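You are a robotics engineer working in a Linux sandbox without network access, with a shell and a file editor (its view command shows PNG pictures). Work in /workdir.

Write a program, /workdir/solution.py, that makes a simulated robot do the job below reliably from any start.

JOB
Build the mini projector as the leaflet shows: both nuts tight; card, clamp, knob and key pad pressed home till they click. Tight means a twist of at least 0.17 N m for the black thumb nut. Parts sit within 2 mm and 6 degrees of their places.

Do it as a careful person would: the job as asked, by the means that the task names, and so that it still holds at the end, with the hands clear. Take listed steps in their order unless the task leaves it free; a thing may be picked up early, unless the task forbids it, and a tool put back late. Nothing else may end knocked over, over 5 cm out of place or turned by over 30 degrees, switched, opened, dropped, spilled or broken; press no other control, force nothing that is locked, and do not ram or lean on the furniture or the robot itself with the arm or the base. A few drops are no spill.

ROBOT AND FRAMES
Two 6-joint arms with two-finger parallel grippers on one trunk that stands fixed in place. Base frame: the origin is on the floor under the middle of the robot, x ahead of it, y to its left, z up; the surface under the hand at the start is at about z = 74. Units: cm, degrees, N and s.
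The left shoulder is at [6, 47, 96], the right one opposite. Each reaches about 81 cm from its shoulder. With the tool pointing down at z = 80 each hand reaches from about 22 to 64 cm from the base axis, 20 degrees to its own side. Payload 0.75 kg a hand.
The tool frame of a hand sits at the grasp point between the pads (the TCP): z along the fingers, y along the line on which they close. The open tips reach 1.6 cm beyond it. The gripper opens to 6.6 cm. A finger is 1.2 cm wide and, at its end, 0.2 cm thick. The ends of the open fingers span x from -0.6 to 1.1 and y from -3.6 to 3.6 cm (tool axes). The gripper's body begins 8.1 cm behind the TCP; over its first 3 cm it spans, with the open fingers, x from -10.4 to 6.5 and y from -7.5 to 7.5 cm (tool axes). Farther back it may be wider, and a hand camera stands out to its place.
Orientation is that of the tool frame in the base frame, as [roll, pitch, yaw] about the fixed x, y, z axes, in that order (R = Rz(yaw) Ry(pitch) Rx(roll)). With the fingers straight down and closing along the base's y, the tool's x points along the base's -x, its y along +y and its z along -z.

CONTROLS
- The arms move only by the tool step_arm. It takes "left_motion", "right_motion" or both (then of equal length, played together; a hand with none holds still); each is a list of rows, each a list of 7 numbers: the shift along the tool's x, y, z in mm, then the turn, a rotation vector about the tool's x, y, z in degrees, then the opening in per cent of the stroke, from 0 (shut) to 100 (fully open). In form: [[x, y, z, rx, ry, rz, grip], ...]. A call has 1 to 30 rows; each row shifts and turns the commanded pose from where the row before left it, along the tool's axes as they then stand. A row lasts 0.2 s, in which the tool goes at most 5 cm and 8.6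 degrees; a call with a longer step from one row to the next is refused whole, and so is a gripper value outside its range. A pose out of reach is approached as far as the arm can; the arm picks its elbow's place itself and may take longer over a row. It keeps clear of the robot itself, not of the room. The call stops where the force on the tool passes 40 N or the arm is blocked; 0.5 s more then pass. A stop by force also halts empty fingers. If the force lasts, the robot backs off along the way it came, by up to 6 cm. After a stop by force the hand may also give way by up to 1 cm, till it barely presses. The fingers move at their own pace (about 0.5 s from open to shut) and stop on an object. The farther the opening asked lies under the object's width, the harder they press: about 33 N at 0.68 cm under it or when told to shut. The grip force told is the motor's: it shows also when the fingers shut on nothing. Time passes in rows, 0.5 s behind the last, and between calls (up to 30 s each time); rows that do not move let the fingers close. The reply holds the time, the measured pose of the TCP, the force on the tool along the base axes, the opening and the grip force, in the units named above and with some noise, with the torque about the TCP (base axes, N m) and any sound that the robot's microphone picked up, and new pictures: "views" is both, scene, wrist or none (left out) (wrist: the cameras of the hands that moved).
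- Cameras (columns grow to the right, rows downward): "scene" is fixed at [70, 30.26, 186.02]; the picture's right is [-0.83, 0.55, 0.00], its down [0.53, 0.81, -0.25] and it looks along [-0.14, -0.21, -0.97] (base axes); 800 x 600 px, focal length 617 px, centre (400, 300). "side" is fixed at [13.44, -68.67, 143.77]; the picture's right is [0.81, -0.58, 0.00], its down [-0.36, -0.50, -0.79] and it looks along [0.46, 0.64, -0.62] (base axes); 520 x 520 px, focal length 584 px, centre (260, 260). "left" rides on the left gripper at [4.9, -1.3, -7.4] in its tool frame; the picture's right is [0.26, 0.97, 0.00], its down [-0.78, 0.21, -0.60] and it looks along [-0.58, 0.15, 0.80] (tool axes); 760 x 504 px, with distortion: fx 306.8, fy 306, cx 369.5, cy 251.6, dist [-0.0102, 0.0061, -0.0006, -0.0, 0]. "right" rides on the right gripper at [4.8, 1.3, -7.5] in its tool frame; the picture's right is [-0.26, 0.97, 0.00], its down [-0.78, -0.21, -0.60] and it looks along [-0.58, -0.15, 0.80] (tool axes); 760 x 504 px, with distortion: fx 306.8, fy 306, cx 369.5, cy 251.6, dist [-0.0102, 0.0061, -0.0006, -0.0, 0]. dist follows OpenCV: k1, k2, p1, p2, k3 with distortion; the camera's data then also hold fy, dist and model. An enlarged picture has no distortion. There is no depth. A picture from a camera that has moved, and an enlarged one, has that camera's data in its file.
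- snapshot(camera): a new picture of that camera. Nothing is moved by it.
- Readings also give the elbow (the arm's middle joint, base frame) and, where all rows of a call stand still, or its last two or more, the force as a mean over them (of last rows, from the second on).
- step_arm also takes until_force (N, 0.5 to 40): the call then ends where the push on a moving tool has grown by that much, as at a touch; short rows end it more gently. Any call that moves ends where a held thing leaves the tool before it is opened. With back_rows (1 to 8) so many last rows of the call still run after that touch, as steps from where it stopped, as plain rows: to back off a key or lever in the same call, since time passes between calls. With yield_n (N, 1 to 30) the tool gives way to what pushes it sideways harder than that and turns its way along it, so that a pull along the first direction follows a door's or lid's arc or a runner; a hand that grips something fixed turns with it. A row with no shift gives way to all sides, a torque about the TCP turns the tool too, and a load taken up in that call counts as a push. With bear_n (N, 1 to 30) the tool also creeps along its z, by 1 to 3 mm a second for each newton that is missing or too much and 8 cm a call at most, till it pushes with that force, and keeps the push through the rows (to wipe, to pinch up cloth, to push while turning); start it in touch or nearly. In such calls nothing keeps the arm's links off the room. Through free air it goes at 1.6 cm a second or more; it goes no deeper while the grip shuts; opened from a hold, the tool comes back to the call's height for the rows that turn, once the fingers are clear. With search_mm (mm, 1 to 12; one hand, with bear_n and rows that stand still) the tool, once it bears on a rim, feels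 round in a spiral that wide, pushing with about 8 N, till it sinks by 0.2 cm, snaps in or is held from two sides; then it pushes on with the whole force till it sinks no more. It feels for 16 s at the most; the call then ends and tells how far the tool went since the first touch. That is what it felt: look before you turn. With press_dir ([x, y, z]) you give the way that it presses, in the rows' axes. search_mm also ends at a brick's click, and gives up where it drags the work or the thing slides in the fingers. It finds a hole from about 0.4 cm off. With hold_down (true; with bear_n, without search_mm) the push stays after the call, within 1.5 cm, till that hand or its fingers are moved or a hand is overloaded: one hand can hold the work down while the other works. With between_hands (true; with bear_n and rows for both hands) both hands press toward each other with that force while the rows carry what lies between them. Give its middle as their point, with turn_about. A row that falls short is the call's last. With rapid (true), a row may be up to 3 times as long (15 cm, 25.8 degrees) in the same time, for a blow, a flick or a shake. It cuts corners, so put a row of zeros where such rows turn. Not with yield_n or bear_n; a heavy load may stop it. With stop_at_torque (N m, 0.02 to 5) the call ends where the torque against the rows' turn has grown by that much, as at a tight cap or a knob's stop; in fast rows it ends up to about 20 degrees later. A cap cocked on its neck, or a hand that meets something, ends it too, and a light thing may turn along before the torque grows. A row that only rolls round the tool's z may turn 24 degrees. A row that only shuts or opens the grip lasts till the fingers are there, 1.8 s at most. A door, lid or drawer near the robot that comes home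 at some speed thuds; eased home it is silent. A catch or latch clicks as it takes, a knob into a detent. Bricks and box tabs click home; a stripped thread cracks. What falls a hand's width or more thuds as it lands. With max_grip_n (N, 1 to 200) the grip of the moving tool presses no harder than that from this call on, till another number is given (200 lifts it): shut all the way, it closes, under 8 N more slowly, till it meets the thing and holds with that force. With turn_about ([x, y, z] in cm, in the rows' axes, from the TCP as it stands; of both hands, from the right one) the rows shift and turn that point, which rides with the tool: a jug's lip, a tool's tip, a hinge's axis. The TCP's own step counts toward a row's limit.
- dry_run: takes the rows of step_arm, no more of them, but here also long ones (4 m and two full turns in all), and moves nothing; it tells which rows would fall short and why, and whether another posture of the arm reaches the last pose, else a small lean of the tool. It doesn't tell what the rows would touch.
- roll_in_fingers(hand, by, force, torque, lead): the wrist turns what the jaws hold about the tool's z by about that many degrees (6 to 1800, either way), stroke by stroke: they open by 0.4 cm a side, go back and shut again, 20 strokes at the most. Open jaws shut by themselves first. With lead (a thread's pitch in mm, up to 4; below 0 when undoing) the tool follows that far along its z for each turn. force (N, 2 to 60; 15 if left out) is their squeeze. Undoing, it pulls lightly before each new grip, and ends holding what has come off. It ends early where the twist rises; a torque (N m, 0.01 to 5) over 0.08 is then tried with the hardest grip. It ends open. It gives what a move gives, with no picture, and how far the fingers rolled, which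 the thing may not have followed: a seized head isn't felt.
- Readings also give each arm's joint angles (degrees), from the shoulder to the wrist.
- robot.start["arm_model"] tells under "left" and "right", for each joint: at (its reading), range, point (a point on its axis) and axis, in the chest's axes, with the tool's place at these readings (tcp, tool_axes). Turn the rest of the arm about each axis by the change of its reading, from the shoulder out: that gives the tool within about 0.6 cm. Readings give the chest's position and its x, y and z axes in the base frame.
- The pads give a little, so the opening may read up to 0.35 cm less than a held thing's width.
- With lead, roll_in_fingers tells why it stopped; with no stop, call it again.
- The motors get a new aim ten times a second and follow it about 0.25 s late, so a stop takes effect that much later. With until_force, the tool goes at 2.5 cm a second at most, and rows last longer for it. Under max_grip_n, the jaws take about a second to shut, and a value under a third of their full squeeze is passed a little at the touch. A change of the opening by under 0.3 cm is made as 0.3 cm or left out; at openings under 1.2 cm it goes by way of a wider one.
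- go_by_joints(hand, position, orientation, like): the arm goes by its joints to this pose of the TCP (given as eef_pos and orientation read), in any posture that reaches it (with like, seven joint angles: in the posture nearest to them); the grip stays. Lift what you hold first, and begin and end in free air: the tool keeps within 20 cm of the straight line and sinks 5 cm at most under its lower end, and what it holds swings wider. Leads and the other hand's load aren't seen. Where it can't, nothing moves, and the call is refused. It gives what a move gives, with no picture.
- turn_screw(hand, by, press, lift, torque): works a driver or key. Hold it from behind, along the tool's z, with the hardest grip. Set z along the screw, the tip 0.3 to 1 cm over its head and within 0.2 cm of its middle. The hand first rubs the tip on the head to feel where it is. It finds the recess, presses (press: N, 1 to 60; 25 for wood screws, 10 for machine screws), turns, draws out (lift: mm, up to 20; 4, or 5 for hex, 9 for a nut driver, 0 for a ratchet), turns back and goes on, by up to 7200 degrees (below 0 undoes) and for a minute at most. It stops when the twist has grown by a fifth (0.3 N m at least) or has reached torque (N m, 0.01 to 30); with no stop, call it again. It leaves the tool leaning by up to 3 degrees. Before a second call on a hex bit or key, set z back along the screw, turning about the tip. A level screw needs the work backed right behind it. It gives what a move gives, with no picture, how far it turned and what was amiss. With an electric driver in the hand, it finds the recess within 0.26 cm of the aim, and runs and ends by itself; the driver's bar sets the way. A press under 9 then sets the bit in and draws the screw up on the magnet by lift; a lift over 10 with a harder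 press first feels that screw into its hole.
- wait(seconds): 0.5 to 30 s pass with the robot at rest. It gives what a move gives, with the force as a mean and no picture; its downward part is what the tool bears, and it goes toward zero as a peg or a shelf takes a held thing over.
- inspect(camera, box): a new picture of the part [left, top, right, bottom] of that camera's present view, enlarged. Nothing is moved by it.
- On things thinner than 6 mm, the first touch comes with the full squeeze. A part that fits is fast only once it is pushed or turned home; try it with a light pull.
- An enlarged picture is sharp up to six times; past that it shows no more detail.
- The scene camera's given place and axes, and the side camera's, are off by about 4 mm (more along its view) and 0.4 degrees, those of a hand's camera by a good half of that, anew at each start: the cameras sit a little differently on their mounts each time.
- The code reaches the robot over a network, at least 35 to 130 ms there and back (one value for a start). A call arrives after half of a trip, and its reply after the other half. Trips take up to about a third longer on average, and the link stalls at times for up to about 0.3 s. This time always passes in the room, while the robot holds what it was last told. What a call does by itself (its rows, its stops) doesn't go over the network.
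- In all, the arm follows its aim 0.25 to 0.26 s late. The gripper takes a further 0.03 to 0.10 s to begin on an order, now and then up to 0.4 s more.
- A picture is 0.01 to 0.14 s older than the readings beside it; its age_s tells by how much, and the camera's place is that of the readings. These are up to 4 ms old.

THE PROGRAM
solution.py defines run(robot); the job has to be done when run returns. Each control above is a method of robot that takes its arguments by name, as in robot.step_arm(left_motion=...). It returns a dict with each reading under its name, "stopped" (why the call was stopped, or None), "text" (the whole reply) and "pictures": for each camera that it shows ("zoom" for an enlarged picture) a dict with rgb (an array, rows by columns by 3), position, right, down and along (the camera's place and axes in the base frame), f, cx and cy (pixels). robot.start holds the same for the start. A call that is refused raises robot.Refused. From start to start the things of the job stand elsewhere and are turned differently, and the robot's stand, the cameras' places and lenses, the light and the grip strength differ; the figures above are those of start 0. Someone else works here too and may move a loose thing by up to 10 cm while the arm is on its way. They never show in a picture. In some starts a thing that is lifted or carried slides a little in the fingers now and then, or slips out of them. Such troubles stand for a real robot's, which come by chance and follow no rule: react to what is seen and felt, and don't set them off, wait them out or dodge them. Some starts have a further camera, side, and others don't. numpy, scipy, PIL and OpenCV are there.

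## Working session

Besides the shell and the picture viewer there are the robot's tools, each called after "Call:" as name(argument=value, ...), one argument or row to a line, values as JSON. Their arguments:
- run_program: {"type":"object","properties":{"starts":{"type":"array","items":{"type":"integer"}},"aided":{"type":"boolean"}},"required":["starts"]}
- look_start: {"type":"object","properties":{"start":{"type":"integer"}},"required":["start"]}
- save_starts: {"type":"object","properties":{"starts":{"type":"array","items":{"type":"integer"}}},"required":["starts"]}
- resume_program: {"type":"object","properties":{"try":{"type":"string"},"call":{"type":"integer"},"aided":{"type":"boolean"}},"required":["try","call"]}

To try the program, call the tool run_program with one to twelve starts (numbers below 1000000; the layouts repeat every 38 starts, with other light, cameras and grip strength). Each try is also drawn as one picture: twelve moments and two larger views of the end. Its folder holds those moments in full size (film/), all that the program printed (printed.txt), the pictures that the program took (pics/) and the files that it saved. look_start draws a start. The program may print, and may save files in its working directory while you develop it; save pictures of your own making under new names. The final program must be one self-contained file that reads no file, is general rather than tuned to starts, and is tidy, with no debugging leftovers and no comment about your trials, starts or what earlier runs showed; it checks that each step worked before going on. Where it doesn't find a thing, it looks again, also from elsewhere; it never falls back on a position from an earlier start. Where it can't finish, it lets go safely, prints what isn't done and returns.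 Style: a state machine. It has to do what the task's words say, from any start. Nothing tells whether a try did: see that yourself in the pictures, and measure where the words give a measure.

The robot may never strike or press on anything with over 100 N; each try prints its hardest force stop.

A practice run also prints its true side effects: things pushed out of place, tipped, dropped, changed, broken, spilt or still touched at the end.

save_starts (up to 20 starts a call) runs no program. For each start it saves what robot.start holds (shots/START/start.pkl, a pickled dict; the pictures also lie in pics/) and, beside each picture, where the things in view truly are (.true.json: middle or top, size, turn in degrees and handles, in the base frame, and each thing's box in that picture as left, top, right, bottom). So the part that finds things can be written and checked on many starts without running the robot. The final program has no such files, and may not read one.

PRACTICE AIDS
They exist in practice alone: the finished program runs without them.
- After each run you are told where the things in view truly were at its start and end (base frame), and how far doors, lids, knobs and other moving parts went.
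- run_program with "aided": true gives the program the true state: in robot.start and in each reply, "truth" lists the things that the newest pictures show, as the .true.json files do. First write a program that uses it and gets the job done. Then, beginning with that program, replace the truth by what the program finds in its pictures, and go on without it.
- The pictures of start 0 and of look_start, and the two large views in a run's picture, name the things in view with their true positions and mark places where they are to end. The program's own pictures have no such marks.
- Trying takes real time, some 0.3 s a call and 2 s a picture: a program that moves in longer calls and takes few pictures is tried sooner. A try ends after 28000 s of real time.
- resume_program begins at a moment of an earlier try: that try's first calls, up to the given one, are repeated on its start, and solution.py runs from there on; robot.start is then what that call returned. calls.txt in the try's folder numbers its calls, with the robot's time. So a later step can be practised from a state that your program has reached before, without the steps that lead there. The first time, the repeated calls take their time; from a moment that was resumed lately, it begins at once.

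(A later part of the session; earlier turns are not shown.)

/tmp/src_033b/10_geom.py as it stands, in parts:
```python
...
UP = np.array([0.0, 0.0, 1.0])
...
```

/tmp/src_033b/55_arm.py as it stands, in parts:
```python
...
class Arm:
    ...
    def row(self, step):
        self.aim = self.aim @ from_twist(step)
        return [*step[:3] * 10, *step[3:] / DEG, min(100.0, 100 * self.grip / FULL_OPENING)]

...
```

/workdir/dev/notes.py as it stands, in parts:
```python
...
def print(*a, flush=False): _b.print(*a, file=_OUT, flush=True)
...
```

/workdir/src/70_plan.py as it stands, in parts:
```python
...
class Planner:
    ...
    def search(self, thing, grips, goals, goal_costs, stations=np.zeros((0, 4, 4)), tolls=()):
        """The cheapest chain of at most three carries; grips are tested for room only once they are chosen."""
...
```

Call:
run_program(
  starts=[0,2,5,9,14,18,21,26],
  aided=true,
)

```text
start 0: the program ran to its end; ended at 4343 s after 2608 calls; force stops 0; side effects: none; picture: runs/035_start0/film.png
truly, at the start (base frame, cm): projector chassis middle [43.1, 10.3, 77.5], turned -88.0 degrees; finned lamp block middle [39.1, 45.8, 76.2], turned 37.0 degrees; reflector funnel middle [41.0, 38.9, 76.2], turned 87.0 degrees; grooved lens plate middle [53.0, 46.0, 76.8], turned -90.0 degrees; orange heat filter middle [53.0, 38.0, 76.8], turned -90.0 degrees; blue picture panel middle [53.0, 50.0, 76.8], turned -90.0 degrees; grooved lens plate middle [53.0, 34.0, 76.8], turned -90.0 degrees; green framed mirror middle [53.0, 42.0, 76.8], turned -90.0 degrees; cooling fan middle [68.6, 35.2, 76.0], turned -115.0 degrees; green main board middle [56.5, 22.0, 75.0], turned -63.0 degrees; speaker middle [61.6, 50.3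, 75.1], turned 159.0 degrees; projector lens middle [31.6, -11.0, 75.8], turned -60.0 degrees; white projector cover middle [65.0, -24.5, 77.4], turned 35.0 degrees; red driver card middle [28.4, 28.3, 75.8], turned -84.0 degrees; yellow lens clamp middle [38.2, -22.7, 74.6], turned 59.0 degrees; black thumb nut middle [27.4, -19.7, 74.6], turned 54.0 degrees
truly, at the end (base frame, cm): projector chassis middle [37.4, 6.0, 77.5], turned -168.0 degrees; finned lamp block middle [45.4, 5.3, 77.0], turned -168.0 degrees; reflector funnel middle [42.5, 4.7, 77.0], turned -167.0 degrees; grooved lens plate middle [40.2, 4.1, 77.0], turned -167.0 degrees; orange heat filter middle [38.9, 3.9, 77.0], turned -167.0 degrees; blue picture panel middle [37.5, 3.6, 77.0], turned 13.0 degrees; grooved lens plate middle [54.4, 34.3, 76.2], turned -20.0 degrees; green framed mirror middle [32.3, 2.5, 77.0], turned 57.0 degrees; cooling fan middle [43.1, 10.6, 76.8], turned 13.0 degrees; green main board middle [39.4, 10.0, 76.3], turned -168.0 degrees; speaker middle [35.4, 9.1, 75.9], turned 13.0 degrees; projector lens middle [32.3, 0.1, 78.8], turned -25.0 degrees; white projector cover middle [65.0, -24.5, 77.4], turned 35.0 degrees; red driver card middle [40.1, 9.0, 76.8], turned 12.0 degrees; yellow lens clamp middle [38.2, -22.7, 74.6], turned 59.0 degrees; black thumb nut middle [27.4, -19.7, 74.6], turned 54.0 degrees

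start 2: the program ran to its end; ended at 5378 s after 2658 calls; force stops 0; side effects: none; picture: runs/035_start2/film.png
truly, at the start (base frame, cm): projector chassis middle [44.9, 6.0, 77.5], turned -93.0 degrees; finned lamp block middle [69.1, 46.1, 76.2], turned 95.0 degrees; reflector funnel middle [30.2, 8.5, 76.2], turned -177.0 degrees; grooved lens plate middle [50.6, 41.3, 76.8], turned -95.0 degrees; orange heat filter middle [49.9, 33.3, 76.8], turned -95.0 degrees; blue picture panel middle [50.9, 45.3, 76.8], turned -95.0 degrees; grooved lens plate middle [49.5, 29.3, 76.8], turned -95.0 degrees; green framed mirror middle [50.2, 37.3, 76.8], turned -95.0 degrees; cooling fan middle [32.6, 2.5, 76.0], turned -59.0 degrees; green main board middle [32.8, 46.9, 75.0], turned -56.0 degrees; speaker middle [38.4, 31.7, 75.1], turned 70.0 degrees; projector lens middle [61.5, 13.3, 75.8], turned 78.0 degrees; white projector cover middle [56.8, -33.1, 77.4], turned -20.0 degrees; red driver card middle [35.1, 24.4, 75.8], turned -87.0 degrees; yellow lens clamp middle [56.6, -3.7, 74.6], turned -93.0 degrees; black thumb nut middle [32.6, -3.2, 74.6], turned -151.0 degrees
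truly, at the end (base frame, cm): projector chassis middle [33.3, 10.5, 77.5], turned -89.0 degrees; finned lamp block middle [57.6, 38.8, 76.5], turned 36.0 degrees; reflector funnel middle [35.4, 8.1, 76.8], turned 74.0 degrees; grooved lens plate middle [35.6, 13.0, 77.0], turned 90.0 degrees; orange heat filter middle [35.7, 11.6, 77.0], turned -89.0 degrees; blue picture panel middle [49.0, 29.2, 77.5], turned -94.0 degrees; grooved lens plate middle [36.0, 9.5, 78.3], turned 85.0 degrees; green framed mirror middle [44.0, 12.1, 76.2], turned -178.0 degrees; cooling fan middle [29.9, 17.1, 76.8], turned 92.0 degrees; green main board middle [29.8, 13.4, 76.3], turned -89.0 degrees; speaker middle [36.7, 3.7, 75.9], turned 26.0 degrees; projector lens middle [26.7, 4.6, 77.1], turned -60.0 degrees; white projector cover middle [56.8, -33.1, 77.4], turned -20.0 degrees; red driver card middle [35.7, 12.3, 75.9], turned 4.0 degrees; yellow lens clamp middle [56.6, -3.7, 74.6], turned -93.0 degrees; black thumb nut middle [32.6, -3.2, 74.6], turned -151.0 degrees

start 5: the program ran to its end; ended at 3687 s after 2601 calls; force stops 2, the hardest at 45 N; side effects: none; picture: runs/035_start5/film.png
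truly, at the start (base frame, cm): projector chassis middle [44.6, 11.3, 77.5], turned 85.0 degrees; finned lamp block middle [39.8, 28.6, 76.2], turned 104.0 degrees; reflector funnel middle [52.8, 53.0, 76.2], turned 70.0 degrees; grooved lens plate middle [48.0, 41.0, 76.8], turned -90.0 degrees; orange heat filter middle [48.0, 33.0, 76.8], turned -90.0 degrees; blue picture panel middle [48.0, 45.0, 76.8], turned -90.0 degrees; grooved lens plate middle [48.0, 29.0, 76.8], turned -90.0 degrees; green framed mirror middle [48.0, 37.0, 76.8], turned -90.0 degrees; cooling fan middle [54.2, -6.9, 76.0], turned -43.0 degrees; green main board middle [56.8, 21.4, 75.0], turned 75.0 degrees; speaker middle [40.0, 50.5, 75.1], turned 68.0 degrees; projector lens middle [29.5, 6.8, 75.8], turned -100.0 degrees; white projector cover middle [54.4, -30.3, 77.4], turned 87.0 degrees; red driver card middle [23.6, 25.0, 75.8], turned -121.0 degrees; yellow lens clamp middle [58.2, -14.2, 74.6], turned 67.0 degrees; black thumb nut middle [57.5, -0.2, 74.6], turned 139.0 degrees
truly, at the end (base frame, cm): projector chassis middle [33.5, 1.9, 77.5], turned -2.0 degrees; finned lamp block middle [25.9, 4.7, 77.0], turned -2.0 degrees; reflector funnel middle [56.2, 42.8, 75.3], turned 97.0 degrees; grooved lens plate middle [35.5, 4.2, 77.0], turned 178.0 degrees; orange heat filter middle [46.2, 33.6, 76.7], turned -89.0 degrees; blue picture panel middle [44.3, 18.1, 76.2], turned -149.0 degrees; grooved lens plate middle [31.2, 4.4, 77.0], turned -2.0 degrees; green framed mirror middle [47.6, 37.0, 76.8], turned -89.0 degrees; cooling fan middle [54.2, -6.9, 76.0], turned -43.0 degrees; green main board middle [30.6, -1.5, 76.3], turned -2.0 degrees; speaker middle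 [46.7, 31.2, 76.5], turned 1.0 degrees; projector lens middle [31.9, 19.6, 75.8], turned 149.0 degrees; white projector cover middle [30.8, -24.6, 78.1], turned -30.0 degrees; red driver card middle [30.5, -0.4, 77.0], turned 178.0 degrees; yellow lens clamp middle [58.2, -14.2, 74.6], turned 67.0 degrees; black thumb nut middle [57.5, -0.2, 74.6], turned 139.0 degrees

start 9: the program ran to its end; ended at 3027 s after 1594 calls; force stops 0; side effects: pj lens on the floor; picture: runs/035_start9/film.png
truly, at the start (base frame, cm): projector chassis middle [47.2, 16.1, 77.5], turned -1.0 degrees; finned lamp block middle [41.3, 27.4, 76.2], turned 118.0 degrees; reflector funnel middle [62.4, 25.0, 76.2], turned -72.0 degrees; grooved lens plate middle [53.0, 46.0, 76.8], turned -90.0 degrees; orange heat filter middle [53.0, 38.0, 76.8], turned -90.0 degrees; blue picture panel middle [53.0, 50.0, 76.8], turned -90.0 degrees; grooved lens plate middle [53.0, 34.0, 76.8], turned -90.0 degrees; green framed mirror middle [53.0, 42.0, 76.8], turned -90.0 degrees; cooling fan middle [57.7, 2.8, 76.0], turned 156.0 degrees; green main board middle [44.3, 35.0, 75.0], turned -47.0 degrees; speaker middle [30.8, 21.9, 75.1], turned 119.0 degrees; projector lens middle [29.0, -2.4, 75.8], turned 26.0 degrees; white projector cover middle [58.2, -17.7, 77.4], turned -81.0 degrees; red driver card middle [33.0, 35.6, 75.8], turned -61.0 degrees; yellow lens clamp middle [28.6, -14.7, 74.6], turned 128.0 degrees; black thumb nut middle [39.6, -27.3, 74.6], turned -75.0 degrees
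truly, at the end (base frame, cm): projector chassis middle [37.9, 7.9, 77.5], turned -151.0 degrees; finned lamp block middle [45.8, 9.6, 77.0], turned -150.0 degrees; reflector funnel middle [43.2, 8.2, 77.0], turned -151.0 degrees; grooved lens plate middle [37.5, 4.9, 77.0], turned -151.0 degrees; orange heat filter middle [40.1, 6.3, 77.0], turned 29.0 degrees; blue picture panel middle [39.1, 5.7, 78.4], turned 29.0 degrees; grooved lens plate middle [41.1, 7.0, 77.0], turned -151.0 degrees; green framed mirror middle [34.0, 3.0, 77.0], turned -106.0 degrees; cooling fan middle [42.0, 14.1, 76.8], turned -151.0 degrees; green main board middle [38.7, 12.4, 76.3], turned -151.0 degrees; speaker middle [35.1, 10.4, 75.9], turned -151.0 degrees; projector lens middle [31.1, -26.4, 1.8], turned -63.0 degrees; white projector cover middle [37.9, 8.0, 79.6], turned -151.0 degrees; red driver card middle [39.6, 11.7, 76.8], turned 29.0 degrees; yellow lens clamp middle [31.8, 6.9, 77.2], turned -150.0 degrees; black thumb nut middle [39.6, -27.3, 74.6], turned -75.0 degrees

start 14: the program ran to its end; ended at 4313 s after 2608 calls; force stops 0; side effects: none; picture: runs/035_start14/film.png
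truly, at the start (base frame, cm): projector chassis middle [42.5, 1.0, 77.5], turned 96.0 degrees; finned lamp block middle [44.7, 29.9, 76.2], turned -33.0 degrees; reflector funnel middle [42.9, 42.5, 76.2], turned 62.0 degrees; grooved lens plate middle [53.7, 31.4, 76.8], turned -92.0 degrees; orange heat filter middle [53.3, 23.4, 76.8], turned -92.0 degrees; blue picture panel middle [53.8, 35.4, 76.8], turned -92.0 degrees; grooved lens plate middle [53.1, 19.4, 76.8], turned -92.0 degrees; green framed mirror middle [53.5, 27.4, 76.8], turned -92.0 degrees; cooling fan middle [58.2, 1.1, 76.0], turned 168.0 degrees; green main board middle [42.0, 22.7, 75.0], turned 39.0 degrees; speaker middle [24.9, 29.6, 75.1], turned 144.0 degrees; projector lens middle [55.1, -6.6, 75.8], turned -56.0 degrees; white projector cover middle [51.7, -37.0, 77.4], turned 51.0 degrees; red driver card middle [25.7, 20.4, 75.8], turned -76.0 degrees; yellow lens clamp middle [25.7, 6.8, 74.6], turned -23.0 degrees; black thumb nut middle [48.3, -18.6, 74.6], turned 76.0 degrees
truly, at the end (base frame, cm): projector chassis middle [35.0, -2.2, 77.5], turned -78.0 degrees; finned lamp block middle [41.9, 7.8, 75.0], turned 106.0 degrees; reflector funnel middle [35.9, 3.2, 76.9], turned 36.0 degrees; grooved lens plate middle [36.8, 0.6, 77.0], turned 102.0 degrees; orange heat filter middle [40.0, 36.2, 74.3], turned -89.0 degrees; blue picture panel middle [37.4, -2.1, 77.0], turned 102.0 degrees; grooved lens plate middle [37.7, -3.4, 77.0], turned -78.0 degrees; green framed mirror middle [38.5, -7.4, 77.0], turned -33.0 degrees; cooling fan middle [61.6, 12.8, 76.0], turned -178.0 degrees; green main board middle [31.0, -0.1, 76.3], turned -78.0 degrees; speaker middle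 [35.1, 11.0, 75.1], turned 79.0 degrees; projector lens middle [31.6, -8.7, 77.4], turned -80.0 degrees; white projector cover middle [34.9, -2.2, 79.0], turned -78.0 degrees; red driver card middle [30.8, 3.4, 75.9], turned -78.0 degrees; yellow lens clamp middle [34.1, -8.3, 77.2], turned -78.0 degrees; black thumb nut middle [41.6, -9.3, 80.6], turned 2.0 degrees

start 18: the program ran to its end; ended at 4459 s after 2603 calls; force stops 1, the hardest at 45 N; side effects: none; picture: runs/035_start18/film.png
truly, at the start (base frame, cm): projector chassis middle [51.2, 4.7, 77.5], turned -98.0 degrees; finned lamp block middle [69.4, 20.0, 76.2], turned 1.0 degrees; reflector funnel middle [48.9, 37.7, 76.2], turned -173.0 degrees; grooved lens plate middle [56.6, 38.0, 76.8], turned -90.0 degrees; orange heat filter middle [56.7, 30.0, 76.8], turned -90.0 degrees; blue picture panel middle [56.6, 42.0, 76.8], turned -90.0 degrees; grooved lens plate middle [56.7, 26.0, 76.8], turned -90.0 degrees; green framed mirror middle [56.6, 34.0, 76.8], turned -90.0 degrees; cooling fan middle [34.6, 14.1, 76.0], turned 69.0 degrees; green main board middle [37.7, 20.1, 75.0], turned -10.0 degrees; speaker middle [71.0, 37.6, 75.1], turned -57.0 degrees; projector lens middle [66.4, 8.5, 75.8], turned 135.0 degrees; white projector cover middle [69.5, -30.4, 77.4], turned 52.0 degrees; red driver card middle [46.2, 25.7, 75.8], turned -79.0 degrees; yellow lens clamp middle [37.4, 0.7, 74.6], turned 55.0 degrees; black thumb nut middle [54.0, -39.7, 74.6], turned -103.0 degrees
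truly, at the end (base frame, cm): projector chassis middle [42.7, 5.3, 77.5], turned -123.0 degrees; finned lamp block middle [49.0, 10.4, 77.0], turned -123.0 degrees; reflector funnel middle [44.9, 5.0, 77.7], turned 145.0 degrees; grooved lens plate middle [43.7, 2.5, 77.0], turned 57.0 degrees; orange heat filter middle [41.3, 9.0, 75.9], turned -121.0 degrees; blue picture panel middle [56.5, 27.8, 76.2], turned 45.0 degrees; grooved lens plate middle [47.8, 8.6, 77.0], turned -127.0 degrees; green framed mirror middle [41.6, -0.9, 77.0], turned -78.0 degrees; cooling fan middle [44.4, 40.0, 74.6], turned 180.0 degrees; green main board middle [37.4, 12.5, 74.9], turned -139.0 degrees; speaker middle [36.0, -20.0, 75.5], turned 59.0 degrees; projector lens middle [35.6, 3.1, 77.4], turned -123.0 degrees; white projector cover middle [60.1, -36.4, 77.4], turned -91.0 degrees; red driver card middle [46.2, 25.7, 75.8], turned -79.0 degrees; yellow lens clamp middle [37.8, 1.6, 77.2], turned -124.0 degrees; black thumb nut middle [47.7, -36.2, 74.6], turned -104.0 degrees

start 21: the program ran to its end; ended at 5643 s after 2610 calls; force stops 0; side effects: none; picture: runs/035_start21/film.png
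truly, at the start (base frame, cm): projector chassis middle [29.5, 13.7, 77.5], turned -4.0 degrees; finned lamp block middle [37.7, 53.8, 76.2], turned -1.0 degrees; reflector funnel middle [49.2, 41.4, 76.2], turned -142.0 degrees; grooved lens plate middle [36.2, 40.5, 76.8], turned -90.0 degrees; orange heat filter middle [36.2, 32.5, 76.8], turned -90.0 degrees; blue picture panel middle [36.2, 44.5, 76.8], turned -90.0 degrees; grooved lens plate middle [36.3, 28.5, 76.8], turned -90.0 degrees; green framed mirror middle [36.2, 36.5, 76.8], turned -90.0 degrees; cooling fan middle [28.2, 46.4, 76.0], turned 102.0 degrees; green main board middle [47.7, 18.3, 75.0], turned 8.0 degrees; speaker middle [55.8, 46.6, 75.1], turned -88.0 degrees; projector lens middle [30.1, -10.5, 76.5], turned -90.0 degrees; white projector cover middle [47.8, -14.1, 77.4], turned -86.0 degrees; red driver card middle [25.9, 27.1, 75.8], turned -87.0 degrees; yellow lens clamp middle [20.7, -13.4, 74.6], turned 103.0 degrees; black thumb nut middle [50.6, -35.1, 74.6], turned 154.0 degrees
truly, at the end (base frame, cm): projector chassis middle [34.2, 6.3, 77.5], turned -106.0 degrees; finned lamp block middle [48.2, 6.4, 76.2], turned -106.0 degrees; reflector funnel middle [37.0, 6.2, 77.8], turned -108.0 degrees; grooved lens plate middle [41.6, 19.8, 76.2], turned -99.0 degrees; orange heat filter middle [31.8, 9.4, 75.9], turned 76.0 degrees; blue picture panel middle [31.5, 44.7, 75.5], turned -177.0 degrees; grooved lens plate middle [37.1, 8.0, 77.0], turned -106.0 degrees; green framed mirror middle [35.9, 36.5, 76.8], turned -88.0 degrees; cooling fan middle [27.5, 49.0, 74.6], turned 103.0 degrees; green main board middle [38.2, 11.1, 76.5], turned -16.0 degrees; speaker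 middle [30.4, 6.0, 75.9], turned 74.0 degrees; projector lens middle [30.1, -10.5, 76.5], turned -90.0 degrees; white projector cover middle [47.8, -14.1, 77.4], turned -86.0 degrees; red driver card middle [25.9, 27.1, 75.8], turned -87.0 degrees; yellow lens clamp middle [20.7, -13.4, 74.6], turned 103.0 degrees; black thumb nut middle [50.6, -35.1, 74.6], turned 154.0 degrees

start 26: the program ran to its end; ended at 3028 s after 2374 calls; force stops 0; side effects: none; picture: runs/035_start26/film.png
truly, at the start (base frame, cm): projector chassis middle [43.8, 2.0, 77.5], turned 94.0 degrees; finned lamp block middle [53.0, 33.7, 76.2], turned -37.0 degrees; reflector funnel middle [28.1, -2.6, 76.2], turned -163.0 degrees; grooved lens plate middle [43.2, 42.0, 76.8], turned -86.0 degrees; orange heat filter middle [43.7, 34.0, 76.8], turned -86.0 degrees; blue picture panel middle [43.0, 45.9, 76.8], turned -86.0 degrees; grooved lens plate middle [44.0, 30.0, 76.8], turned -86.0 degrees; green framed mirror middle [43.5, 38.0, 76.8], turned -86.0 degrees; cooling fan middle [26.5, 53.5, 76.0], turned 175.0 degrees; green main board middle [21.0, 36.5, 75.0], turned -34.0 degrees; speaker middle [48.6, 18.8, 75.1], turned -53.0 degrees; projector lens middle [21.0, 14.1, 75.8], turned -7.0 degrees; white projector cover middle [45.9, -21.2, 77.4], turned -82.0 degrees; red driver card middle [32.9, 17.6, 75.8], turned -125.0 degrees; yellow lens clamp middle [26.5, 5.5, 74.6], turned -117.0 degrees; black thumb nut middle [32.9, -20.2, 74.6], turned -99.0 degrees
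truly, at the end (base frame, cm): projector chassis middle [36.4, 8.1, 77.5], turned -125.0 degrees; finned lamp block middle [42.8, 13.0, 77.0], turned -125.0 degrees; reflector funnel middle [41.1, 10.6, 77.0], turned -125.0 degrees; grooved lens plate middle [37.4, 5.2, 77.0], turned -125.0 degrees; orange heat filter middle [39.0, 7.5, 77.0], turned 55.0 degrees; blue picture panel middle [38.2, 6.4, 77.0], turned 55.0 degrees; grooved lens plate middle [39.8, 8.6, 77.0], turned -125.0 degrees; green framed mirror middle [45.9, 19.3, 76.2], turned -80.0 degrees; cooling fan middle [37.5, 15.4, 76.8], turned 55.0 degrees; green main board middle [35.2, 12.5, 76.3], turned -125.0 degrees; speaker middle [32.8, 9.0, 75.9], turned -125.0 degrees; projector lens middle [29.3, 6.0, 77.4], turned 55.0 degrees; white projector cover middle [36.4, 8.0, 79.0], turned -125.0 degrees; red driver card middle [29.5, 18.9, 74.3], turned -116.0 degrees; yellow lens clamp middle [31.4, 4.5, 77.2], turned 55.0 degrees; black thumb nut middle [35.7, -1.6, 80.6], turned 156.0 degrees
```

```bash
cd /workdir; cat > dev/drops.py <<'E'
import sys,re,glob,collections
run=sys.argv[1]; tot=collections.Counter()
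for f in sorted(glob.glob('/workdir/runs/%s_start*/log.txt'%run),key=lambda f:int(re.findall(r'start(\d+)',f)[0])):
    s=re.findall(r'start(\d+)',f)[0]
    if len(sys.argv)>2 and s not in sys.argv[2:]: continue
    print('==',s); cur=None; c=0
    def flush(res):
        global cur
        if cur:
            t=[]; 
            for x in cur['t']:
                if t and t[-1][0]==x: t[-1][1]+=1
                else: t.append([x,1])
            print('  c%d-%d %s %s | %s | %s'%(cur['c'],c,cur['n'],res,cur['land'],'; '.join(a+('*%d'%n if n>1 else '') for a,n in t)[:230])); tot[res.split()[0]]+=1
        cur=None
    for l in open(f):
        m=re.match(r'[A-Z_]+ t=\d+ cpu=\d+ c(\d+)',l)
        if m: c=int(m.group(1)); continue
        if 'DROPPED' in l:
            flush('next'); cur=dict(n=re.findall(r'DROPPED (.*) row',l)[0],c=c,t=[],land='')
        elif cur and 'TRUTH' in l and not cur['land'] and {'white plate':'grooved','orange plate':'orange','blue plate':'blue','lens':'projector lens'}.get(cur['n'],cur['n']) in l: cur['land']=re.sub(r' yaw.*','',l.split('-> ')[1].strip())
        elif cur and 'SEATED' in l: flush('ok' if 'OFF' not in l else 'OFF '+l.strip())
        elif 'GAVE UP' in l: 
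            if cur: flush('GAVEUP')
            else: print('  ',c,l.strip())
        elif cur and re.match(r'[a-z_]+: ',l) and '(test)' not in l:
            cur['t'].append(re.sub(r'stopped in row.*?: |the |; the commanded.*','',l.strip()).replace(cur['n'],'#')[:48])
    flush('end')
print(tot)
E
python dev/drops.py 035
```

```text
== 0
  c110-148 board ok | [57.0 22.2 75.0] tilt 0 | 
  c159-195 speaker ok | [60.8 44.6 75.1] tilt 0 | 
  c205-1620 card OFF SEATED card [0.7 -0.5 3.1] OFF | [35.7 19.0 74.3] tilt 90 | lift: left arm held thing left tool*2
  c1630-1664 funnel ok | [42.8 36.1 76.2] tilt 0 | 
  c1674-1760 lamp ok | [40.8 28.3 75.0] tilt 90 | lift: left arm held thing left tool
  c1770-1806 orange plate ok | [50.5 21.7 76.2] tilt 0 | 
  c1816-1852 white plate ok | [47.3 13.2 76.2] tilt 0 | 
  c1862-1939 white plate GAVEUP | [54.4 34.2 76.2] tilt 90 | choose: no way to take #*7
  c1948-2037 blue plate ok | [50.1 10.5 74.3] tilt 90 | 
  c2048-2162 fan ok | [47.4 21.8 76.0] tilt 90 | insert: # does not enter its seat
  c2172-2211 mirror ok | [49.1 23.2 76.2] tilt 0 | 
  c2224-2608 lens end | [32.3 0.1 78.8] tilt 103 | sweep: cannot find #*5
== 2
  c129-162 board ok | [33.8 46.7 75.0] tilt 0 | 
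  c173-326 speaker GAVEUP | [35.0 5.9 75.9] tilt 90 | examine: # is not where it was*7
  c335-706 card GAVEUP | [35.8 12.5 75.9] tilt 90 | choose: no way to take #; approach: # is not where it was; sweep: cannot find #*5
  c716-1137 funnel GAVEUP | [35.6 8.8 76.7] tilt 129 | sweep: cannot find #*7
  c1156-1250 lamp GAVEUP | [57.6 38.8 76.5] tilt 90 | examine: speaker is not where it was; choose: no way to take #*5
  c1262-1295 orange plate ok | [56.3 28.1 76.2] tilt 180 | 
  c1305-1343 white plate ok | [44.6 7.6 74.3] tilt 90 | 
  c1354-1421 white plate OFF SEATED white plate [-5.6 -2.2 11.0] OFF | [46.1 6.0 74.3] tilt 90 | 
  c1437-1920 blue plate GAVEUP | [49.0 29.1 77.5] tilt 19 | sweep: cannot find #*7
  c1943-1980 fan ok | [29.9 17.1 76.8] tilt 180 | 
  c1991-2437 mirror GAVEUP | [43.0 34.9 74.7] tilt 93 | insert: # does not enter its seat*8
  c2449-2658 lens end | [45.5 4.5 75.8] tilt 59 | verify: # does not sit in its place; sweep: cannot find #*2
== 5
  c85-129 board ok | [30.7 -1.8 76.3] tilt 0 | 
  c139-758 speaker GAVEUP | [47.1 31.3 76.8] tilt 59 | sweep: cannot find #*7
  c768-1142 card GAVEUP | [29.3 33.9 75.1] tilt 90 | approach: # is not where it was; verify: # has not clicked; grasp: fingers did not close on #; approach: # is not where it was*4
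  c1154-1624 funnel GAVEUP | [56.2 42.8 75.3] tilt 90 | approach: # is not where it was*3; examine: # is not where it was; approach: # is not where it was*3
  c1633-1753 lamp ok | [35.8 16.7 75.0] tilt 90 | 
  c1765-2479 orange plate GAVEUP | [46.6 33.6 76.7] tilt 90 | examine: # is not where it was*4; approach: card has been moved; approach: # is not where it was; choose: no way to take #
  c2491-2524 white plate ok | [41.9 38.8 75.3] tilt 113 | 
  c2534-2590 white plate ok | [37.5 38.7 74.3] tilt 90 | 
  c2600-2601 blue plate end |  | 
== 9
  c122-154 board ok | [44.6 31.4 75.0] tilt 0 | 
  c164-199 speaker ok | [31.0 21.3 75.1] tilt 0 | 
  c209-244 card OFF SEATED card [-0.0 -0.8 3.1] OFF | [40.2 18.2 75.3] tilt 0 | 
  c254-358 funnel ok | [58.4 22.9 75.6] tilt 152 | 
  c368-400 lamp ok | [43.2 23.4 76.2] tilt 0 | 
  c410-497 orange plate ok | [54.6 -0.1 74.3] tilt 90 | approach: # is not where it was
  c511-548 white plate ok | [59.3 23.2 74.3] tilt 90 | 
  c559-614 white plate ok | [57.5 15.0 74.3] tilt 90 | 
  c624-693 blue plate OFF SEATED blue plate [-5.7 -0.2 13.0] OFF | [53.8 38.3 78.1] tilt 0 | examine: # is not where it was; grasp: # has moved
  c709-814 fan ok | [48.4 -36.9 74.6] tilt 90 | 
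  c824-880 mirror ok | [49.5 22.3 76.2] tilt 0 | 
  c894-1221 lens GAVEUP | [31.1 -26.4 1.8] tilt 28 | sweep: cannot find #*7
  c1230-1303 clamp ok | [31.8 -20.5 74.6] tilt 90 | 
   1592 GAVE UP cover
== 14
  c95-128 board ok | [32.1 -0.1 76.3] tilt 0 | 
  c139-206 speaker GAVEUP | [39.1 6.0 76.9] tilt 90 | choose: no way to take #*7
  c218-845 card GAVEUP | [31.7 3.2 76.2] tilt 90 | sweep: cannot find #*7
  c855-974 funnel GAVEUP | [44.2 39.2 76.2] tilt 0 | verify: # does not sit in its place; choose: no way to take #*6
  c1002-1092 lamp GAVEUP | [41.8 7.8 76.0] tilt 92 | choose: no way to take #*6
  c1103-1303 orange plate GAVEUP | [49.6 4.9 74.3] tilt 90 | approach: # is not where it was; grasp: # has moved; approach: # is not where it was*5
  c1355-1415 white plate ok | [51.0 9.0 76.5] tilt 90 | grasp: fingers did not close on #
  c1462-1501 white plate ok | [46.0 -0.2 76.2] tilt 180 | 
  c1513-1597 blue plate ok | [46.1 12.4 74.3] tilt 90 | 
  c1607-1736 fan GAVEUP | [61.6 12.8 76.0] tilt 90 | examine: # is not where it was*2; approach: # is not where it was; examine: # is not where it was; choose: no way to take #*3
  c1748-1788 mirror ok | [25.1 0.4 76.2] tilt 0 | 
  c1798-1834 lens ok | [51.9 -5.8 75.8] tilt 26 | 
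  c1846-1924 clamp ok | [33.2 25.9 74.6] tilt 90 | 
  c2115-2213 nut ok | [42.3 -8.3 81.2] tilt 0 | 
  c2224-2608 nut end |  | examine: # is not where it was; grasp: fingers did not close on #; approach: # is not where it was; examine: # is not where it was*3; sweep: cannot find #
== 18
  c101-158 board GAVEUP | [36.9 13.9 75.0] tilt 180 | choose: no way to take #*4
  c188-680 speaker GAVEUP | [66.3 30.2 75.1] tilt 90 | approach: # is not where it was*4; grasp: # has moved; approach: # is not where it was
  c690-724 funnel GAVEUP | [43.3 4.4 77.1] tilt 89 | choose: no way to take #*7
  c735-847 lamp ok | [58.4 17.9 75.3] tilt 83 | approach: # is not where it was*2
  c858-1091 orange plate GAVEUP | [51.8 16.1 76.2] tilt 0 | insert: # does not enter its seat; approach: # is not where it was; insert: # does not enter its seat; verify: # does not sit in its place; choose: no way to take #*3
  c1120-1186 white plate OFF SEATED white plate [-7.9 -0.0 3.0] OFF | [48.6 38.1 76.2] tilt 180 | insert: # has turned in fingers
  c1196-1307 white plate ok | [54.0 4.9 74.3] tilt 90 | verify: # does not sit in its place
  c1317-1723 blue plate GAVEUP | [56.6 27.8 76.2] tilt 90 | sweep: cannot find #*7
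  c1795-1940 fan GAVEUP | [44.7 34.1 74.6] tilt 90 | choose: no way to take #*2
  c1950-1999 mirror ok | [53.5 18.0 76.2] tilt 0 | 
  c2012-2071 lens ok | [62.3 -1.9 75.8] tilt 14 | 
  c2081-2155 clamp ok | [36.3 19.7 74.6] tilt 90 | 
== 21
  c102-439 board GAVEUP | [37.9 11.8 76.8] tilt 8 | sweep: cannot find #*7
  c449-482 speaker ok | [51.4 28.1 75.1] tilt 0 | 
  c494-860 funnel GAVEUP | [42.3 17.6 75.3] tilt 90 | verify: # does not sit in its place; sweep: cannot find #*6
  c870-1220 lamp GAVEUP | [40.3 15.4 76.2] tilt 45 | approach: # is not where it was*2; approach: board has been moved; verify: # does not sit in its place; approach: # is not where it was; insert: # does not enter its seat; insert: # has turned in fingers
  c1232-1575 orange plate GAVEUP | [39.0 21.1 75.3] tilt 117 | insert: # has turned in fingers; insert: # does not enter its seat; verify: # does not sit in its place; sweep: cannot find #*4
  c1586-1699 white plate ok | [41.6 19.8 76.2] tilt 0 | examine: # is not where it was; insert: # has turned in fingers
   1727 GAVE UP white plate
  c1739-2275 blue plate GAVEUP | [31.5 44.7 75.5] tilt 125 | sweep: cannot find #*7
== 26
  c80-121 board ok | [25.9 39.0 75.0] tilt 0 | 
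  c131-244 speaker ok | [31.8 11.8 75.1] tilt 90 | 
  c254-529 card GAVEUP | [31.6 19.1 75.0] tilt 127 | approach: # is not where it was*2; grasp: # has moved; approach: # is not where it was*2; grasp: fingers did not close on #; approach: # is not where it was
  c542-602 funnel ok | [44.0 11.2 77.0] tilt 0 | 
  c612-679 lamp ok | [49.5 22.2 76.2] tilt 0 | 
  c689-755 orange plate ok | [45.4 21.1 76.2] tilt 0 | 
  c765-834 white plate ok | [48.6 17.8 74.3] tilt 90 | 
  c844-1043 white plate ok | [49.2 19.2 74.3] tilt 90 | 
  c1053-1118 blue plate ok | [46.0 18.4 76.2] tilt 0 | 
  c1128-1207 fan ok | [34.1 21.0 75.3] tilt 90 | 
  c1217-1293 mirror GAVEUP | [45.9 19.3 76.2] tilt 0 | examine: # is not where it was*7
  c1302-1350 lens ok | [28.3 13.9 75.8] tilt 96 | 
  c1361-1458 clamp ok | [24.2 7.3 74.6] tilt 90 | 
  c1496-1596 nut ok | [35.1 -16.4 74.6] tilt 0 | 
  c1608-1717 nut OFF SEATED nut [166.5 99.9 -1.0] OFF |  | 
  c1730-1810 keypad next |  | 
  c1810-2373 knob GAVEUP |  | sweep: cannot find #; examine: # is not where it was; sweep: cannot find #; examine: # is not where it was*3; sweep: cannot find #
Counter({'ok': 54, 'GAVEUP': 32, 'OFF': 6, 'end': 4, 'next': 1})
```

```bash
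cd /workdir; cat > dev/seg.py <<'E'
import sys,re
run,a,b=sys.argv[1],int(sys.argv[2]),int(sys.argv[3]); c=0; out=[]
for l in open('/workdir/runs/%s/log.txt'%run):
    m=re.match(r'([A-Z_]+) t=\d+ cpu=\d+ c(\d+)',l)
    if m: c=int(m.group(2))
    if a<=c<=b and 'servo' not in l and 'fingers 0' not in l:
        if m: out.append('\n%s c%d'%(m.group(1),c)) if m.group(1) not in('CHOOSE','RECOVER','LIFT','RELEASE') else None
        else: out.append(' | '+re.sub(r'; the commanded.*','',l.strip()) [:170] if len(sys.argv)>4 or not l.startswith('   see') else ' | '+re.sub(r' d=\[.*\] \[[^]]*\]','',l.strip())[4:])
print(''.join(out))
E
python dev/seg.py 035_start9 660 693 v; python dev/seg.py 035_start2 1395 1421 v
```

```text
 | plan blue plate left w5.0 lean0->(38,6)0
APPROACH c662 | see #176 blue plate 0.32 d=[-10.8 21.1 0.7] [-0.2 0.5 -0.0] err [-10 14 -18] | plan blue plate left w5.0 lean0->(38,6)0
APPROACH c666 | see #177 blue plate 0.38 d=[8.1 -16.0 1.1] [0.1 -0.4 0.2] err [-2 -2 -17]
GRASP c670 | see #178 blue plate 0.30 d=[0.8 -0.2 2.2] [0.6 -1.0 0.3] err [-1 -2 -16] | grip 4.87 of 5.00 f=33.2
CARRY c676 | see #179 blue plate 0.41 d=[0.7 -2.1 4.2] [-1.7 6.8 1.4] err [4 5 -13] | see #180 chassis 0.59 d=[0.5 -0.2 -0.2] [0.3 -0.1 -0.2] err [-2 3 0] | plan blue plate left w5.0 lean2->(38,6)7
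CARRY c678 | see #181 blue plate 0.41 d=[-0.8 -0.3 1.2] [0.2 -0.8 0.1] err [4 5 -11] | see #182 chassis 0.65 d=[-0.5 0.1 -0.1] [-0.1 0.1 0.1] err [-3 3 0]
INSERT c680 | see #183 blue plate 0.42 d=[-0.6 -0.5 1.4] [0.1 -0.3 -0.1] err [4 5 -9] | see #184 chassis 0.66 d=[-0.3 0.1 0.0] [-0.0 0.0 0.0] err [-3 3 1] | DOWN h 1.12 of 1.60 xy[-0.2 0.1] F[0 0 -0] | ROCK0 h 0.65 -> 0.63 xy[0.6 -0.5] F[-0 1 12] | ROCK1 h 0.63 -> 0.63 xy[0.8 -0.4] F[1 1 14] | ROCK2 h 0.63 -> 0.63 xy[1.1 -0.4] F[1 -1 14] | see #185 blue plate 0.34 d=[0.6 0.2 0.1] [-0.1 0.1 0.0] err [5 5 -11]
VERIFY c693 | TRUTH c694 blue picture panel [53.8 38.3 78.1] -> [39.2 5.9 78.3] tilt 23 yaw 29.0 | see #186 chassis 0.68 d=[-0.1 0.2 0.1] [-0.0 -0.0 0.1] err [-3 3 1] | VERIFY #187 blue plate snug 0.14 loose 0.38 [2.3 1.9 7.6] [-6.9 13.2 0.4] | see #188 chassis 0.66 d=[0.1 0.2 0.1] [-0.0 -0.0 -0.1] err [-3 4 1] | VERIFY #189 blue plate snug 0.22 loose 0.43 [1.3 1.7 9.5] [-11.0 20.5 0.3] | see #190 chassis 0.52 d=[0.3 0.3 0.1] [-0.1 0.0 -0.0] err [-3 4 1] | VERIFY #191 blue plate snug 0.13 loose 0.51 [3.5 4.1 -2.8] [-8.6 8.9 0.4] | see #192 chassis 0.57 d=[-0.1 0.1 -0.1] [-0.1 0.0 0.0] err [-3 4 0] | VERIFY #193 blue plate snug 0.26 loose 0.47 [4.0 3.3 14.4] [-11.1 20.8 0.3] | SEATED blue plate [-5.7 -0.2 13.0] OFF

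GRASP c1396 | see #128 white plate 0.74 d=[0.1 0.0 -0.5] [-0.1 -0.1 0.0] err [-0 -2 1] | grip 4.88 of 5.00 f=32.4
CARRY c1405 | see #129 white plate 0.58 d=[0.1 -0.2 -0.7] [-0.0 -0.5 0.0] err [0 0 -0] | see #130 chassis 0.56 d=[0.0 0.5 -0.4] [0.1 -0.0 0.1] err [1 0 -0]
INSERT c1408 | see #131 white plate 0.53 d=[0.0 0.2 0.1] [0.6 -0.0 -0.0] err [2 -0 0] | see #132 chassis 0.54 d=[0.4 0.4 -0.2] [0.1 -0.0 0.0] err [1 0 0] | DOWN h 1.21 of 1.60 xy[-4.1 0.4] F[1 1 9] | ROCK0 h 0.60 -> 0.52 xy[-0.0 6.1] F[3 -6 9] | ROCK1 h 0.52 -> 0.45 xy[-0.1 6.8] F[3 -2 15] | ROCK2 h 0.45 -> 0.42 xy[-0.0 6.5] F[6 -8 14] | see #133 white plate 0.17 d=[0.1 -1.1 1.1] [1.5 -0.4 0.1] err [2 -11 -5]
VERIFY c1421 | TRUTH c1422 grooved lens plate [35.6 13.0 77.0] -> [35.5 9.4 78.1] tilt 46 yaw 89.0 | see #134 chassis 0.58 d=[-0.1 0.3 -0.1] [0.0 -0.1 0.1] err [1 0 0] | VERIFY #135 white plate snug 0.05 loose 0.41 [-4.7 -1.0 8.3] [17.4 8.6 -6.7] | see #136 chassis 0.58 d=[-0.4 -0.0 -0.0] [-0.0 -0.3 -0.1] err [1 0 0] | VERIFY #137 white plate snug 0.02 loose 0.23 [-0.6 -1.3 10.0] [20.3 -14.1 0.6] | see #138 chassis 0.56 d=[0.1 0.0 0.1] [-0.0 -0.3 -0.0] err [1 0 0] | VERIFY #139 white plate snug 0.25 loose 0.40 [-2.2 -2.0 8.8] [12.1 -1.4 -1.7] | see #140 chassis 0.57 d=[-0.1 -0.0 -0.2] [-0.1 -0.1 -0.1] err [1 0 0] | VERIFY #141 white plate snug 0.14 loose 0.44 [-2.7 0.5 9.2] [21.0 -3.0 -0.5] | SEATED white plate [-5.6 -2.2 11.0] OFF
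```

```bash
cd /workdir; cat > dev/ver.py <<'E'
import sys,re,glob
n1=0
for f in sorted(x for r in sys.argv[1:] for x in glob.glob('/workdir/runs/%s_start*/log.txt'%r)):
    V=[];h=None;c=0
    for l in open(f):
        m=re.match(r'([A-Z_]+) t=\d+ cpu=\d+ c(\d+)',l)
        if m: c=int(m.group(2))
        if l.startswith('INSERT'): h=0
        m=re.search(r'ROCK\d h \S+ -> (\S+)',l)
        if m: h=float(m.group(1))
        m=re.search(r'VERIFY #(\d+) (.*) snug (\S+) loose (\S+) \[(\S+) (\S+) (\S+)\]',l)
        if m: V.append(m.groups())
        if V and ('SEATED' in l or l.startswith('verify:') or l.startswith('CHOOSE')):
            res='OFF '+re.findall(r'\[.*\]',l)[0] if 'OFF' in l else 'ok' if 'SEATED' in l or 'CHOOSE' in l else 'REJ'
            if (len(V)>1 or res!='ok' or h>.3) and V[0][1]!='nut': print(f.split('/')[3][:3]+'_'+f.split('start')[1].split('/')[0],'c%d'%c,V[0][1],'h%.2f'%h,' '.join('%s/%s(%+.0f)'%(v[2][1:],v[3][1:],float(v[6])) for v in V),res)
            else: n1+=1
            V=[]
print(n1,'plain')
E
python dev/ver.py 032 033 035
```

```text
032_15 c270 blue plate h0.00 .41/.51(+1) .46/.29(+24) ok
032_15 c295 fan h0.00 .29/.44(+9) .30/.33(+17) ok
032_16 c328 blue plate h0.36 .54/.60(+1) ok
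032_16 c351 fan h0.11 .37/.52(+10) .36/.39(+6) ok
032_18 c306 fan h0.00 .37/.53(+15) .30/.40(+3) .40/.50(+6) .28/.33(+7) ok
032_19 c223 white plate h0.00 .60/.68(+6) .67/.73(+3) .54/.57(+3) ok
032_19 c299 fan h-0.11 .38/.51(+3) .37/.38(+9) ok
032_21 c313 fan h0.67 .41/.39(+7) ok
032_23 c291 fan h-0.04 .38/.55(+1) .31/.47(+4) .43/.44(-1) ok
032_26 c105 board h0.00 .01/.14(+5) .06/.48(+8) .03/.44(+6) REJ
032_26 c336 fan h-0.13 .30/.52(+8) .41/.45(+0) ok
032_27 c125 speaker h0.00 .45/.54(+3) .50/.54(+6) .35/.39(-1) ok
032_28 c319 fan h0.00 .46/.57(+4) .38/.37(+3) ok
033_13 c353 fan h0.20 .50/.57(+5) .55/.59(+9) .44/.51(-1) ok
033_23 c311 fan h-0.07 .35/.52(+4) .39/.34(+6) ok
033_29 c388 fan h0.00 .38/.46(+9) .34/.36(+15) ok
033_29 c453 lens h0.49 .19/.54(+1) .13/.48(-1) .18/.52(-0) REJ
033_29 c558 cover h1.19 .60/.59(-0) ok
033_30 c300 blue plate h1.69 .56/.60(+2) ok
033_30 c372 lens h0.09 .14/.52(+5) .19/.40(+6) REJ
033_33 c317 fan h0.00 .38/.58(+7) .33/.47(+1) .35/.47(+11) .37/.42(+15) ok
033_34 c145 speaker h0.01 .46/.57(+3) .50/.48(+10) ok
033_37 c119 speaker h-0.01 .54/.66(+2) .50/.51(+3) ok
035_14 c907 funnel h-0.35 .11/.15(+4) .04/.20(+7) .04/.12(+1) .11/.15(+7) REJ
035_14 c2013 cover h0.00 .55/.62(+2) .53/.58(+2) REJ
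035_18 c1061 orange plate h0.32 .04/.11(-14) .06/.05(+7) .01/.17(-4) .01/.05(-4) REJ
035_18 c1186 white plate h0.56 .62/.67(+7) OFF [-7.9 -0.0 3.0]
035_18 c1275 white plate h0.30 .60/.74(+3) .66/.81(+4) REJ
035_2 c1421 white plate h0.42 .05/.41(+8) .02/.23(+10) .25/.40(+9) .14/.44(+9) OFF [-5.6 -2.2 11.0]
035_2 c2488 lens h0.15 .06/.12(-7) .05/.10(-10) .05/.09(+11) .02/.07(-0) REJ
035_21 c482 speaker h0.00 .50/.57(+2) .69/.64(-2) ok
035_21 c555 funnel h-0.17 .14/.20(+5) .05/.30(-7) .10/.18(+3) .13/.24(-3) REJ
035_21 c1026 lamp h-0.31 .08/.08(+5) .07/.13(+8) .03/.13(+4) .05/.11(+1) REJ
035_21 c1368 orange plate h1.10 .01/.08(+2) .00/.06(+8) .03/.06(-3) .04/.06(-3) REJ
035_5 c859 card h0.11 .31/.17(+2) REJ
035_9 c693 blue plate h0.63 .14/.38(+8) .22/.43(+10) .13/.51(-3) .26/.47(+14) OFF [-5.7 -0.2 13.0]
035_9 c1335 cover h0.54 .37/.65(+6) .28/.66(+6) REJ
035_9 c1372 cover h0.44 .39/.64(+6) .30/.63(+6) REJ
035_9 c1406 cover h0.45 .30/.60(+6) .30/.62(+6) REJ
035_9 c1440 cover h0.42 .40/.61(+6) .32/.63(+6) REJ
035_9 c1474 cover h0.46 .29/.62(+6) .30/.62(+6) REJ
035_9 c1511 cover h0.32 .41/.63(+5) .42/.66(+5) REJ
035_9 c1547 cover h0.29 .36/.64(+5) .29/.62(+6) REJ
035_9 c1587 cover h0.17 .43/.63(+5) .38/.63(+5) REJ
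348 plain
```

```bash
cd /workdir; python dev/seg.py 035_start26 1217 1250 | cut -c1-420; python dev/seg.py 035_start14 1103 1160 | cut -c1-420;  python dev/seg.py 035_start5 1154 1260 | cut -c1-420
```

```text
CARRY c1217 | TEXT c1218 heard: thud | DROPPED mirror row 8 at [44 12 86] | carry: the held thing left the tool (test)
SURVEY c1220 | TRUTH c1224 green framed mirror [43.3 38.0 76.8] -> [45.9 19.3 76.2] tilt 0 yaw -80.0 | enter mirror 0.52 [46.0 19.4] 100
EXAMINE c1237 | RIVALS #208 mirror r1:0.19 r1:0.19 | tilt 90 true 0 [45.9, 19.3, 76.2] | RIVALS #209 mirror  | tilt -1 true 0 [45.9, 19.3, 76.2] | enter mirror 0.58 [45.9 19.3] 100 | examine: the mirror is not where it was
EXAMINE c1245 | RIVALS #210 mirror r1:0.19 r1:0.19 | tilt 90 true 0 [45.9, 19.3, 76.2] | RIVALS #211 mirror  | tilt -1 true 0 [45.9, 19.3, 76.2] | enter mirror 0.59 [45.9 19.3] 100 | examine: the mirror is not where it was

CARRY c1103 | DROPPED orange plate row 9 at [38 -1 85] | carry: the held thing left the tool (test)
SURVEY c1106 | TRUTH c1110 reflector funnel [36.3 3.2 77.9] -> [37.5 2.3 76.9] tilt 176 yaw 104.0 | TRUTH c1110 orange heat filter [53.3 23.4 76.8] -> [49.6 4.9 74.3] tilt 90 yaw 92.0 | enter orange plate 0.61 [49.0 6.7] -64
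EXAMINE c1118 | RIVALS #116 orange plate r1:0.60 r1:0.59 | tilt 90 true 90 [49.6, 4.9, 74.3] | RIVALS #117 orange plate r1:0.60 r1:0.60 | tilt 91 true 90 [49.6, 4.9, 74.3] | plan orange plate left w5.0 lean13->(40,38)12 + left w5.0 lean39->(40,20)52
APPROACH c1123 | #118 orange plate 0.77 err [-3 -4 2]
GRASP c1126 | #119 orange plate 0.78 err [-3 -4 1] | grip 4.90 of 5.00 f=25.7
CARRY c1132 | #120 orange plate 0.79 err [3 -4 -0]
SET_DOWN c1136
EXAMINE c1141 | TRUTH c1143 orange heat filter [49.6 4.9 74.3] -> [39.2 36.8 74.3] tilt 90 yaw -88.0 | RIVALS #121 orange plate r0:0.18 r0:0.17 | tilt 8 true 90 [39.2, 36.8, 74.3] | RIVALS #122 orange plate r0:0.17 | tilt 5 true 90 [39.2, 36.8, 74.3] | plan orange plate left w5.0 lean12->(38,-1)12
APPROACH c1145 | #123 orange plate 0.25 err [-16 5 19] | approach: the orange plate is not where it was
SURVEY c1153 | enter orange plate 0.59 [39.2 38.6] -90

CARRY c1154 | DROPPED funnel row 7 at [51 32 85] | carry: the held thing left the tool (test)
SURVEY c1157 | TRUTH c1160 reflector funnel [52.8 53.0 76.2] -> [56.2 42.8 75.3] tilt 90 yaw 97.0 | enter funnel 0.28 [55.8 45.4] 106
EXAMINE c1207 | RIVALS #79 funnel r3:0.18 | tilt 148 true 90 [56.2, 42.8, 75.3] | RIVALS #80 funnel r3:0.17 | tilt 152 true 90 [56.2, 42.8, 75.3] | plan funnel left w5.0 lean18->(54,12)33
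APPROACH c1211 | #81 funnel 0.11 err [-1 3 -3] | approach: the funnel is not where it was
SURVEY c1220
```

```bash
cd /workdir; cat > dev/sheet.py <<'E'
import sys,cv2,numpy as np
ims=[cv2.resize(cv2.imread('/workdir/runs/%s/o%03d.jpg'%(a.split(':')[0],int(n))),(456,302)) for a in sys.argv[1:] for n in a.split(':')[1].split(',')]
while len(ims)%3: ims.append(ims[0]*0)
cv2.imwrite('/tmp/s.png',np.vstack([np.hstack(ims[i:i+3]) for i in range(0,len(ims),3)]))
E
python dev/sheet.py 035_start26:208,209 035_start14:121,122 035_start5:79,80
```

```text
(no output)
```

View /tmp/s.png

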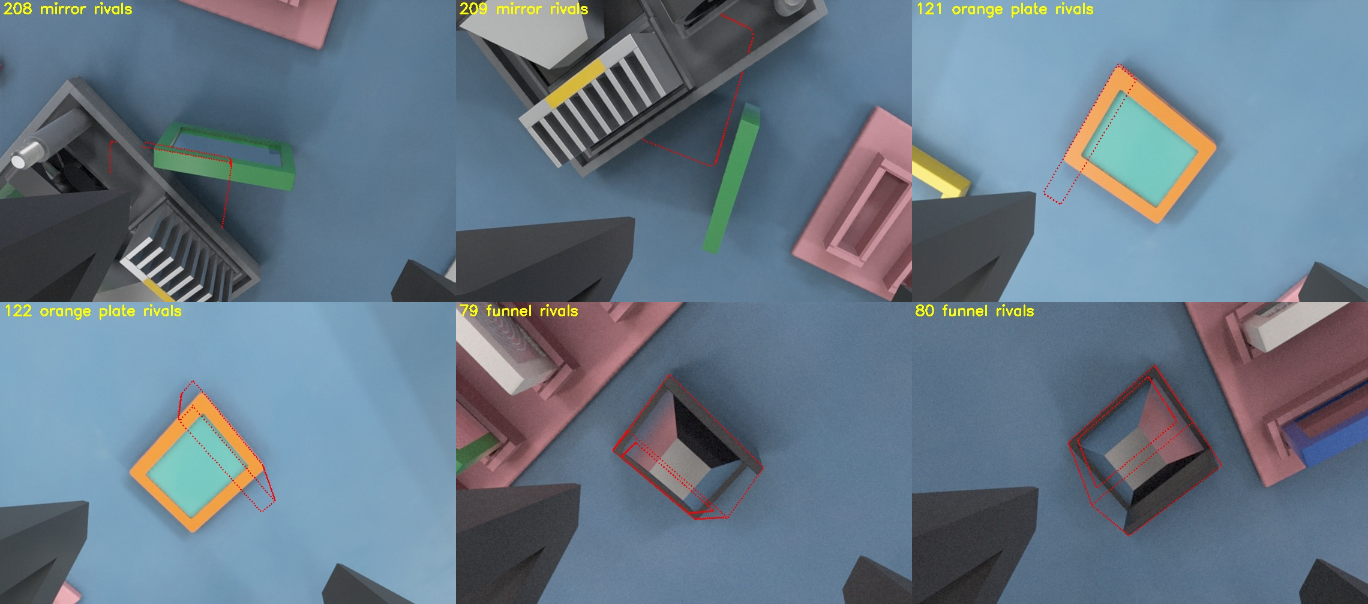

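```bash
cd /workdir; for r in 024 025 026 027 028 029 030 031 032 033 035; do n=$(ls -d runs/${r}_start* 2>/dev/null | wc -l); echo -n "$r: $n starts; "; for f in runs/${r}_start*/log.txt; do grep -v "(test)" $f | awk -v s=$(echo $f | sed 's/.*start//; s/\/.*//') '/plan /{p=$2" "$3} /^[A-Z_]+ t=/{st=$1; c=$4} /^[a-z_]+: .*(left the|does not show in the fingers)/{printf "[%s %s %s %s] ", s, st, c, p}'; done; echo; done 2>/dev/null | cut -c1-700
```

```text
024: 1 starts; 
025: 1 starts; 
026: 1 starts; 
027: 1 starts; 
028: 1 starts; 
029: 1 starts; 
030: 10 starts; [0 CARRY c482 cover right] [0 RELEASE c743 keypad left] 
031: 12 starts; [1 CARRY c791 knob left] [10 LIFT c83 chassis left] [14 CARRY c571 nut right] [14 SWEEP c849 knob left] [20 SURVEY c730 knob left] [5 CARRY c124 card left] [6 SWEEP c783 knob left] 
032: 12 starts; [24 CARRY c585 nut right] [24 CARRY c678 nut left] [24 CARRY c681 nut left] 
033: 12 starts; [31 LIFT c253 blue plate] 
035: 8 starts; [0 LIFT c669 card left] [0 LIFT c1553 card left] [0 LIFT c1720 lamp left] 
```

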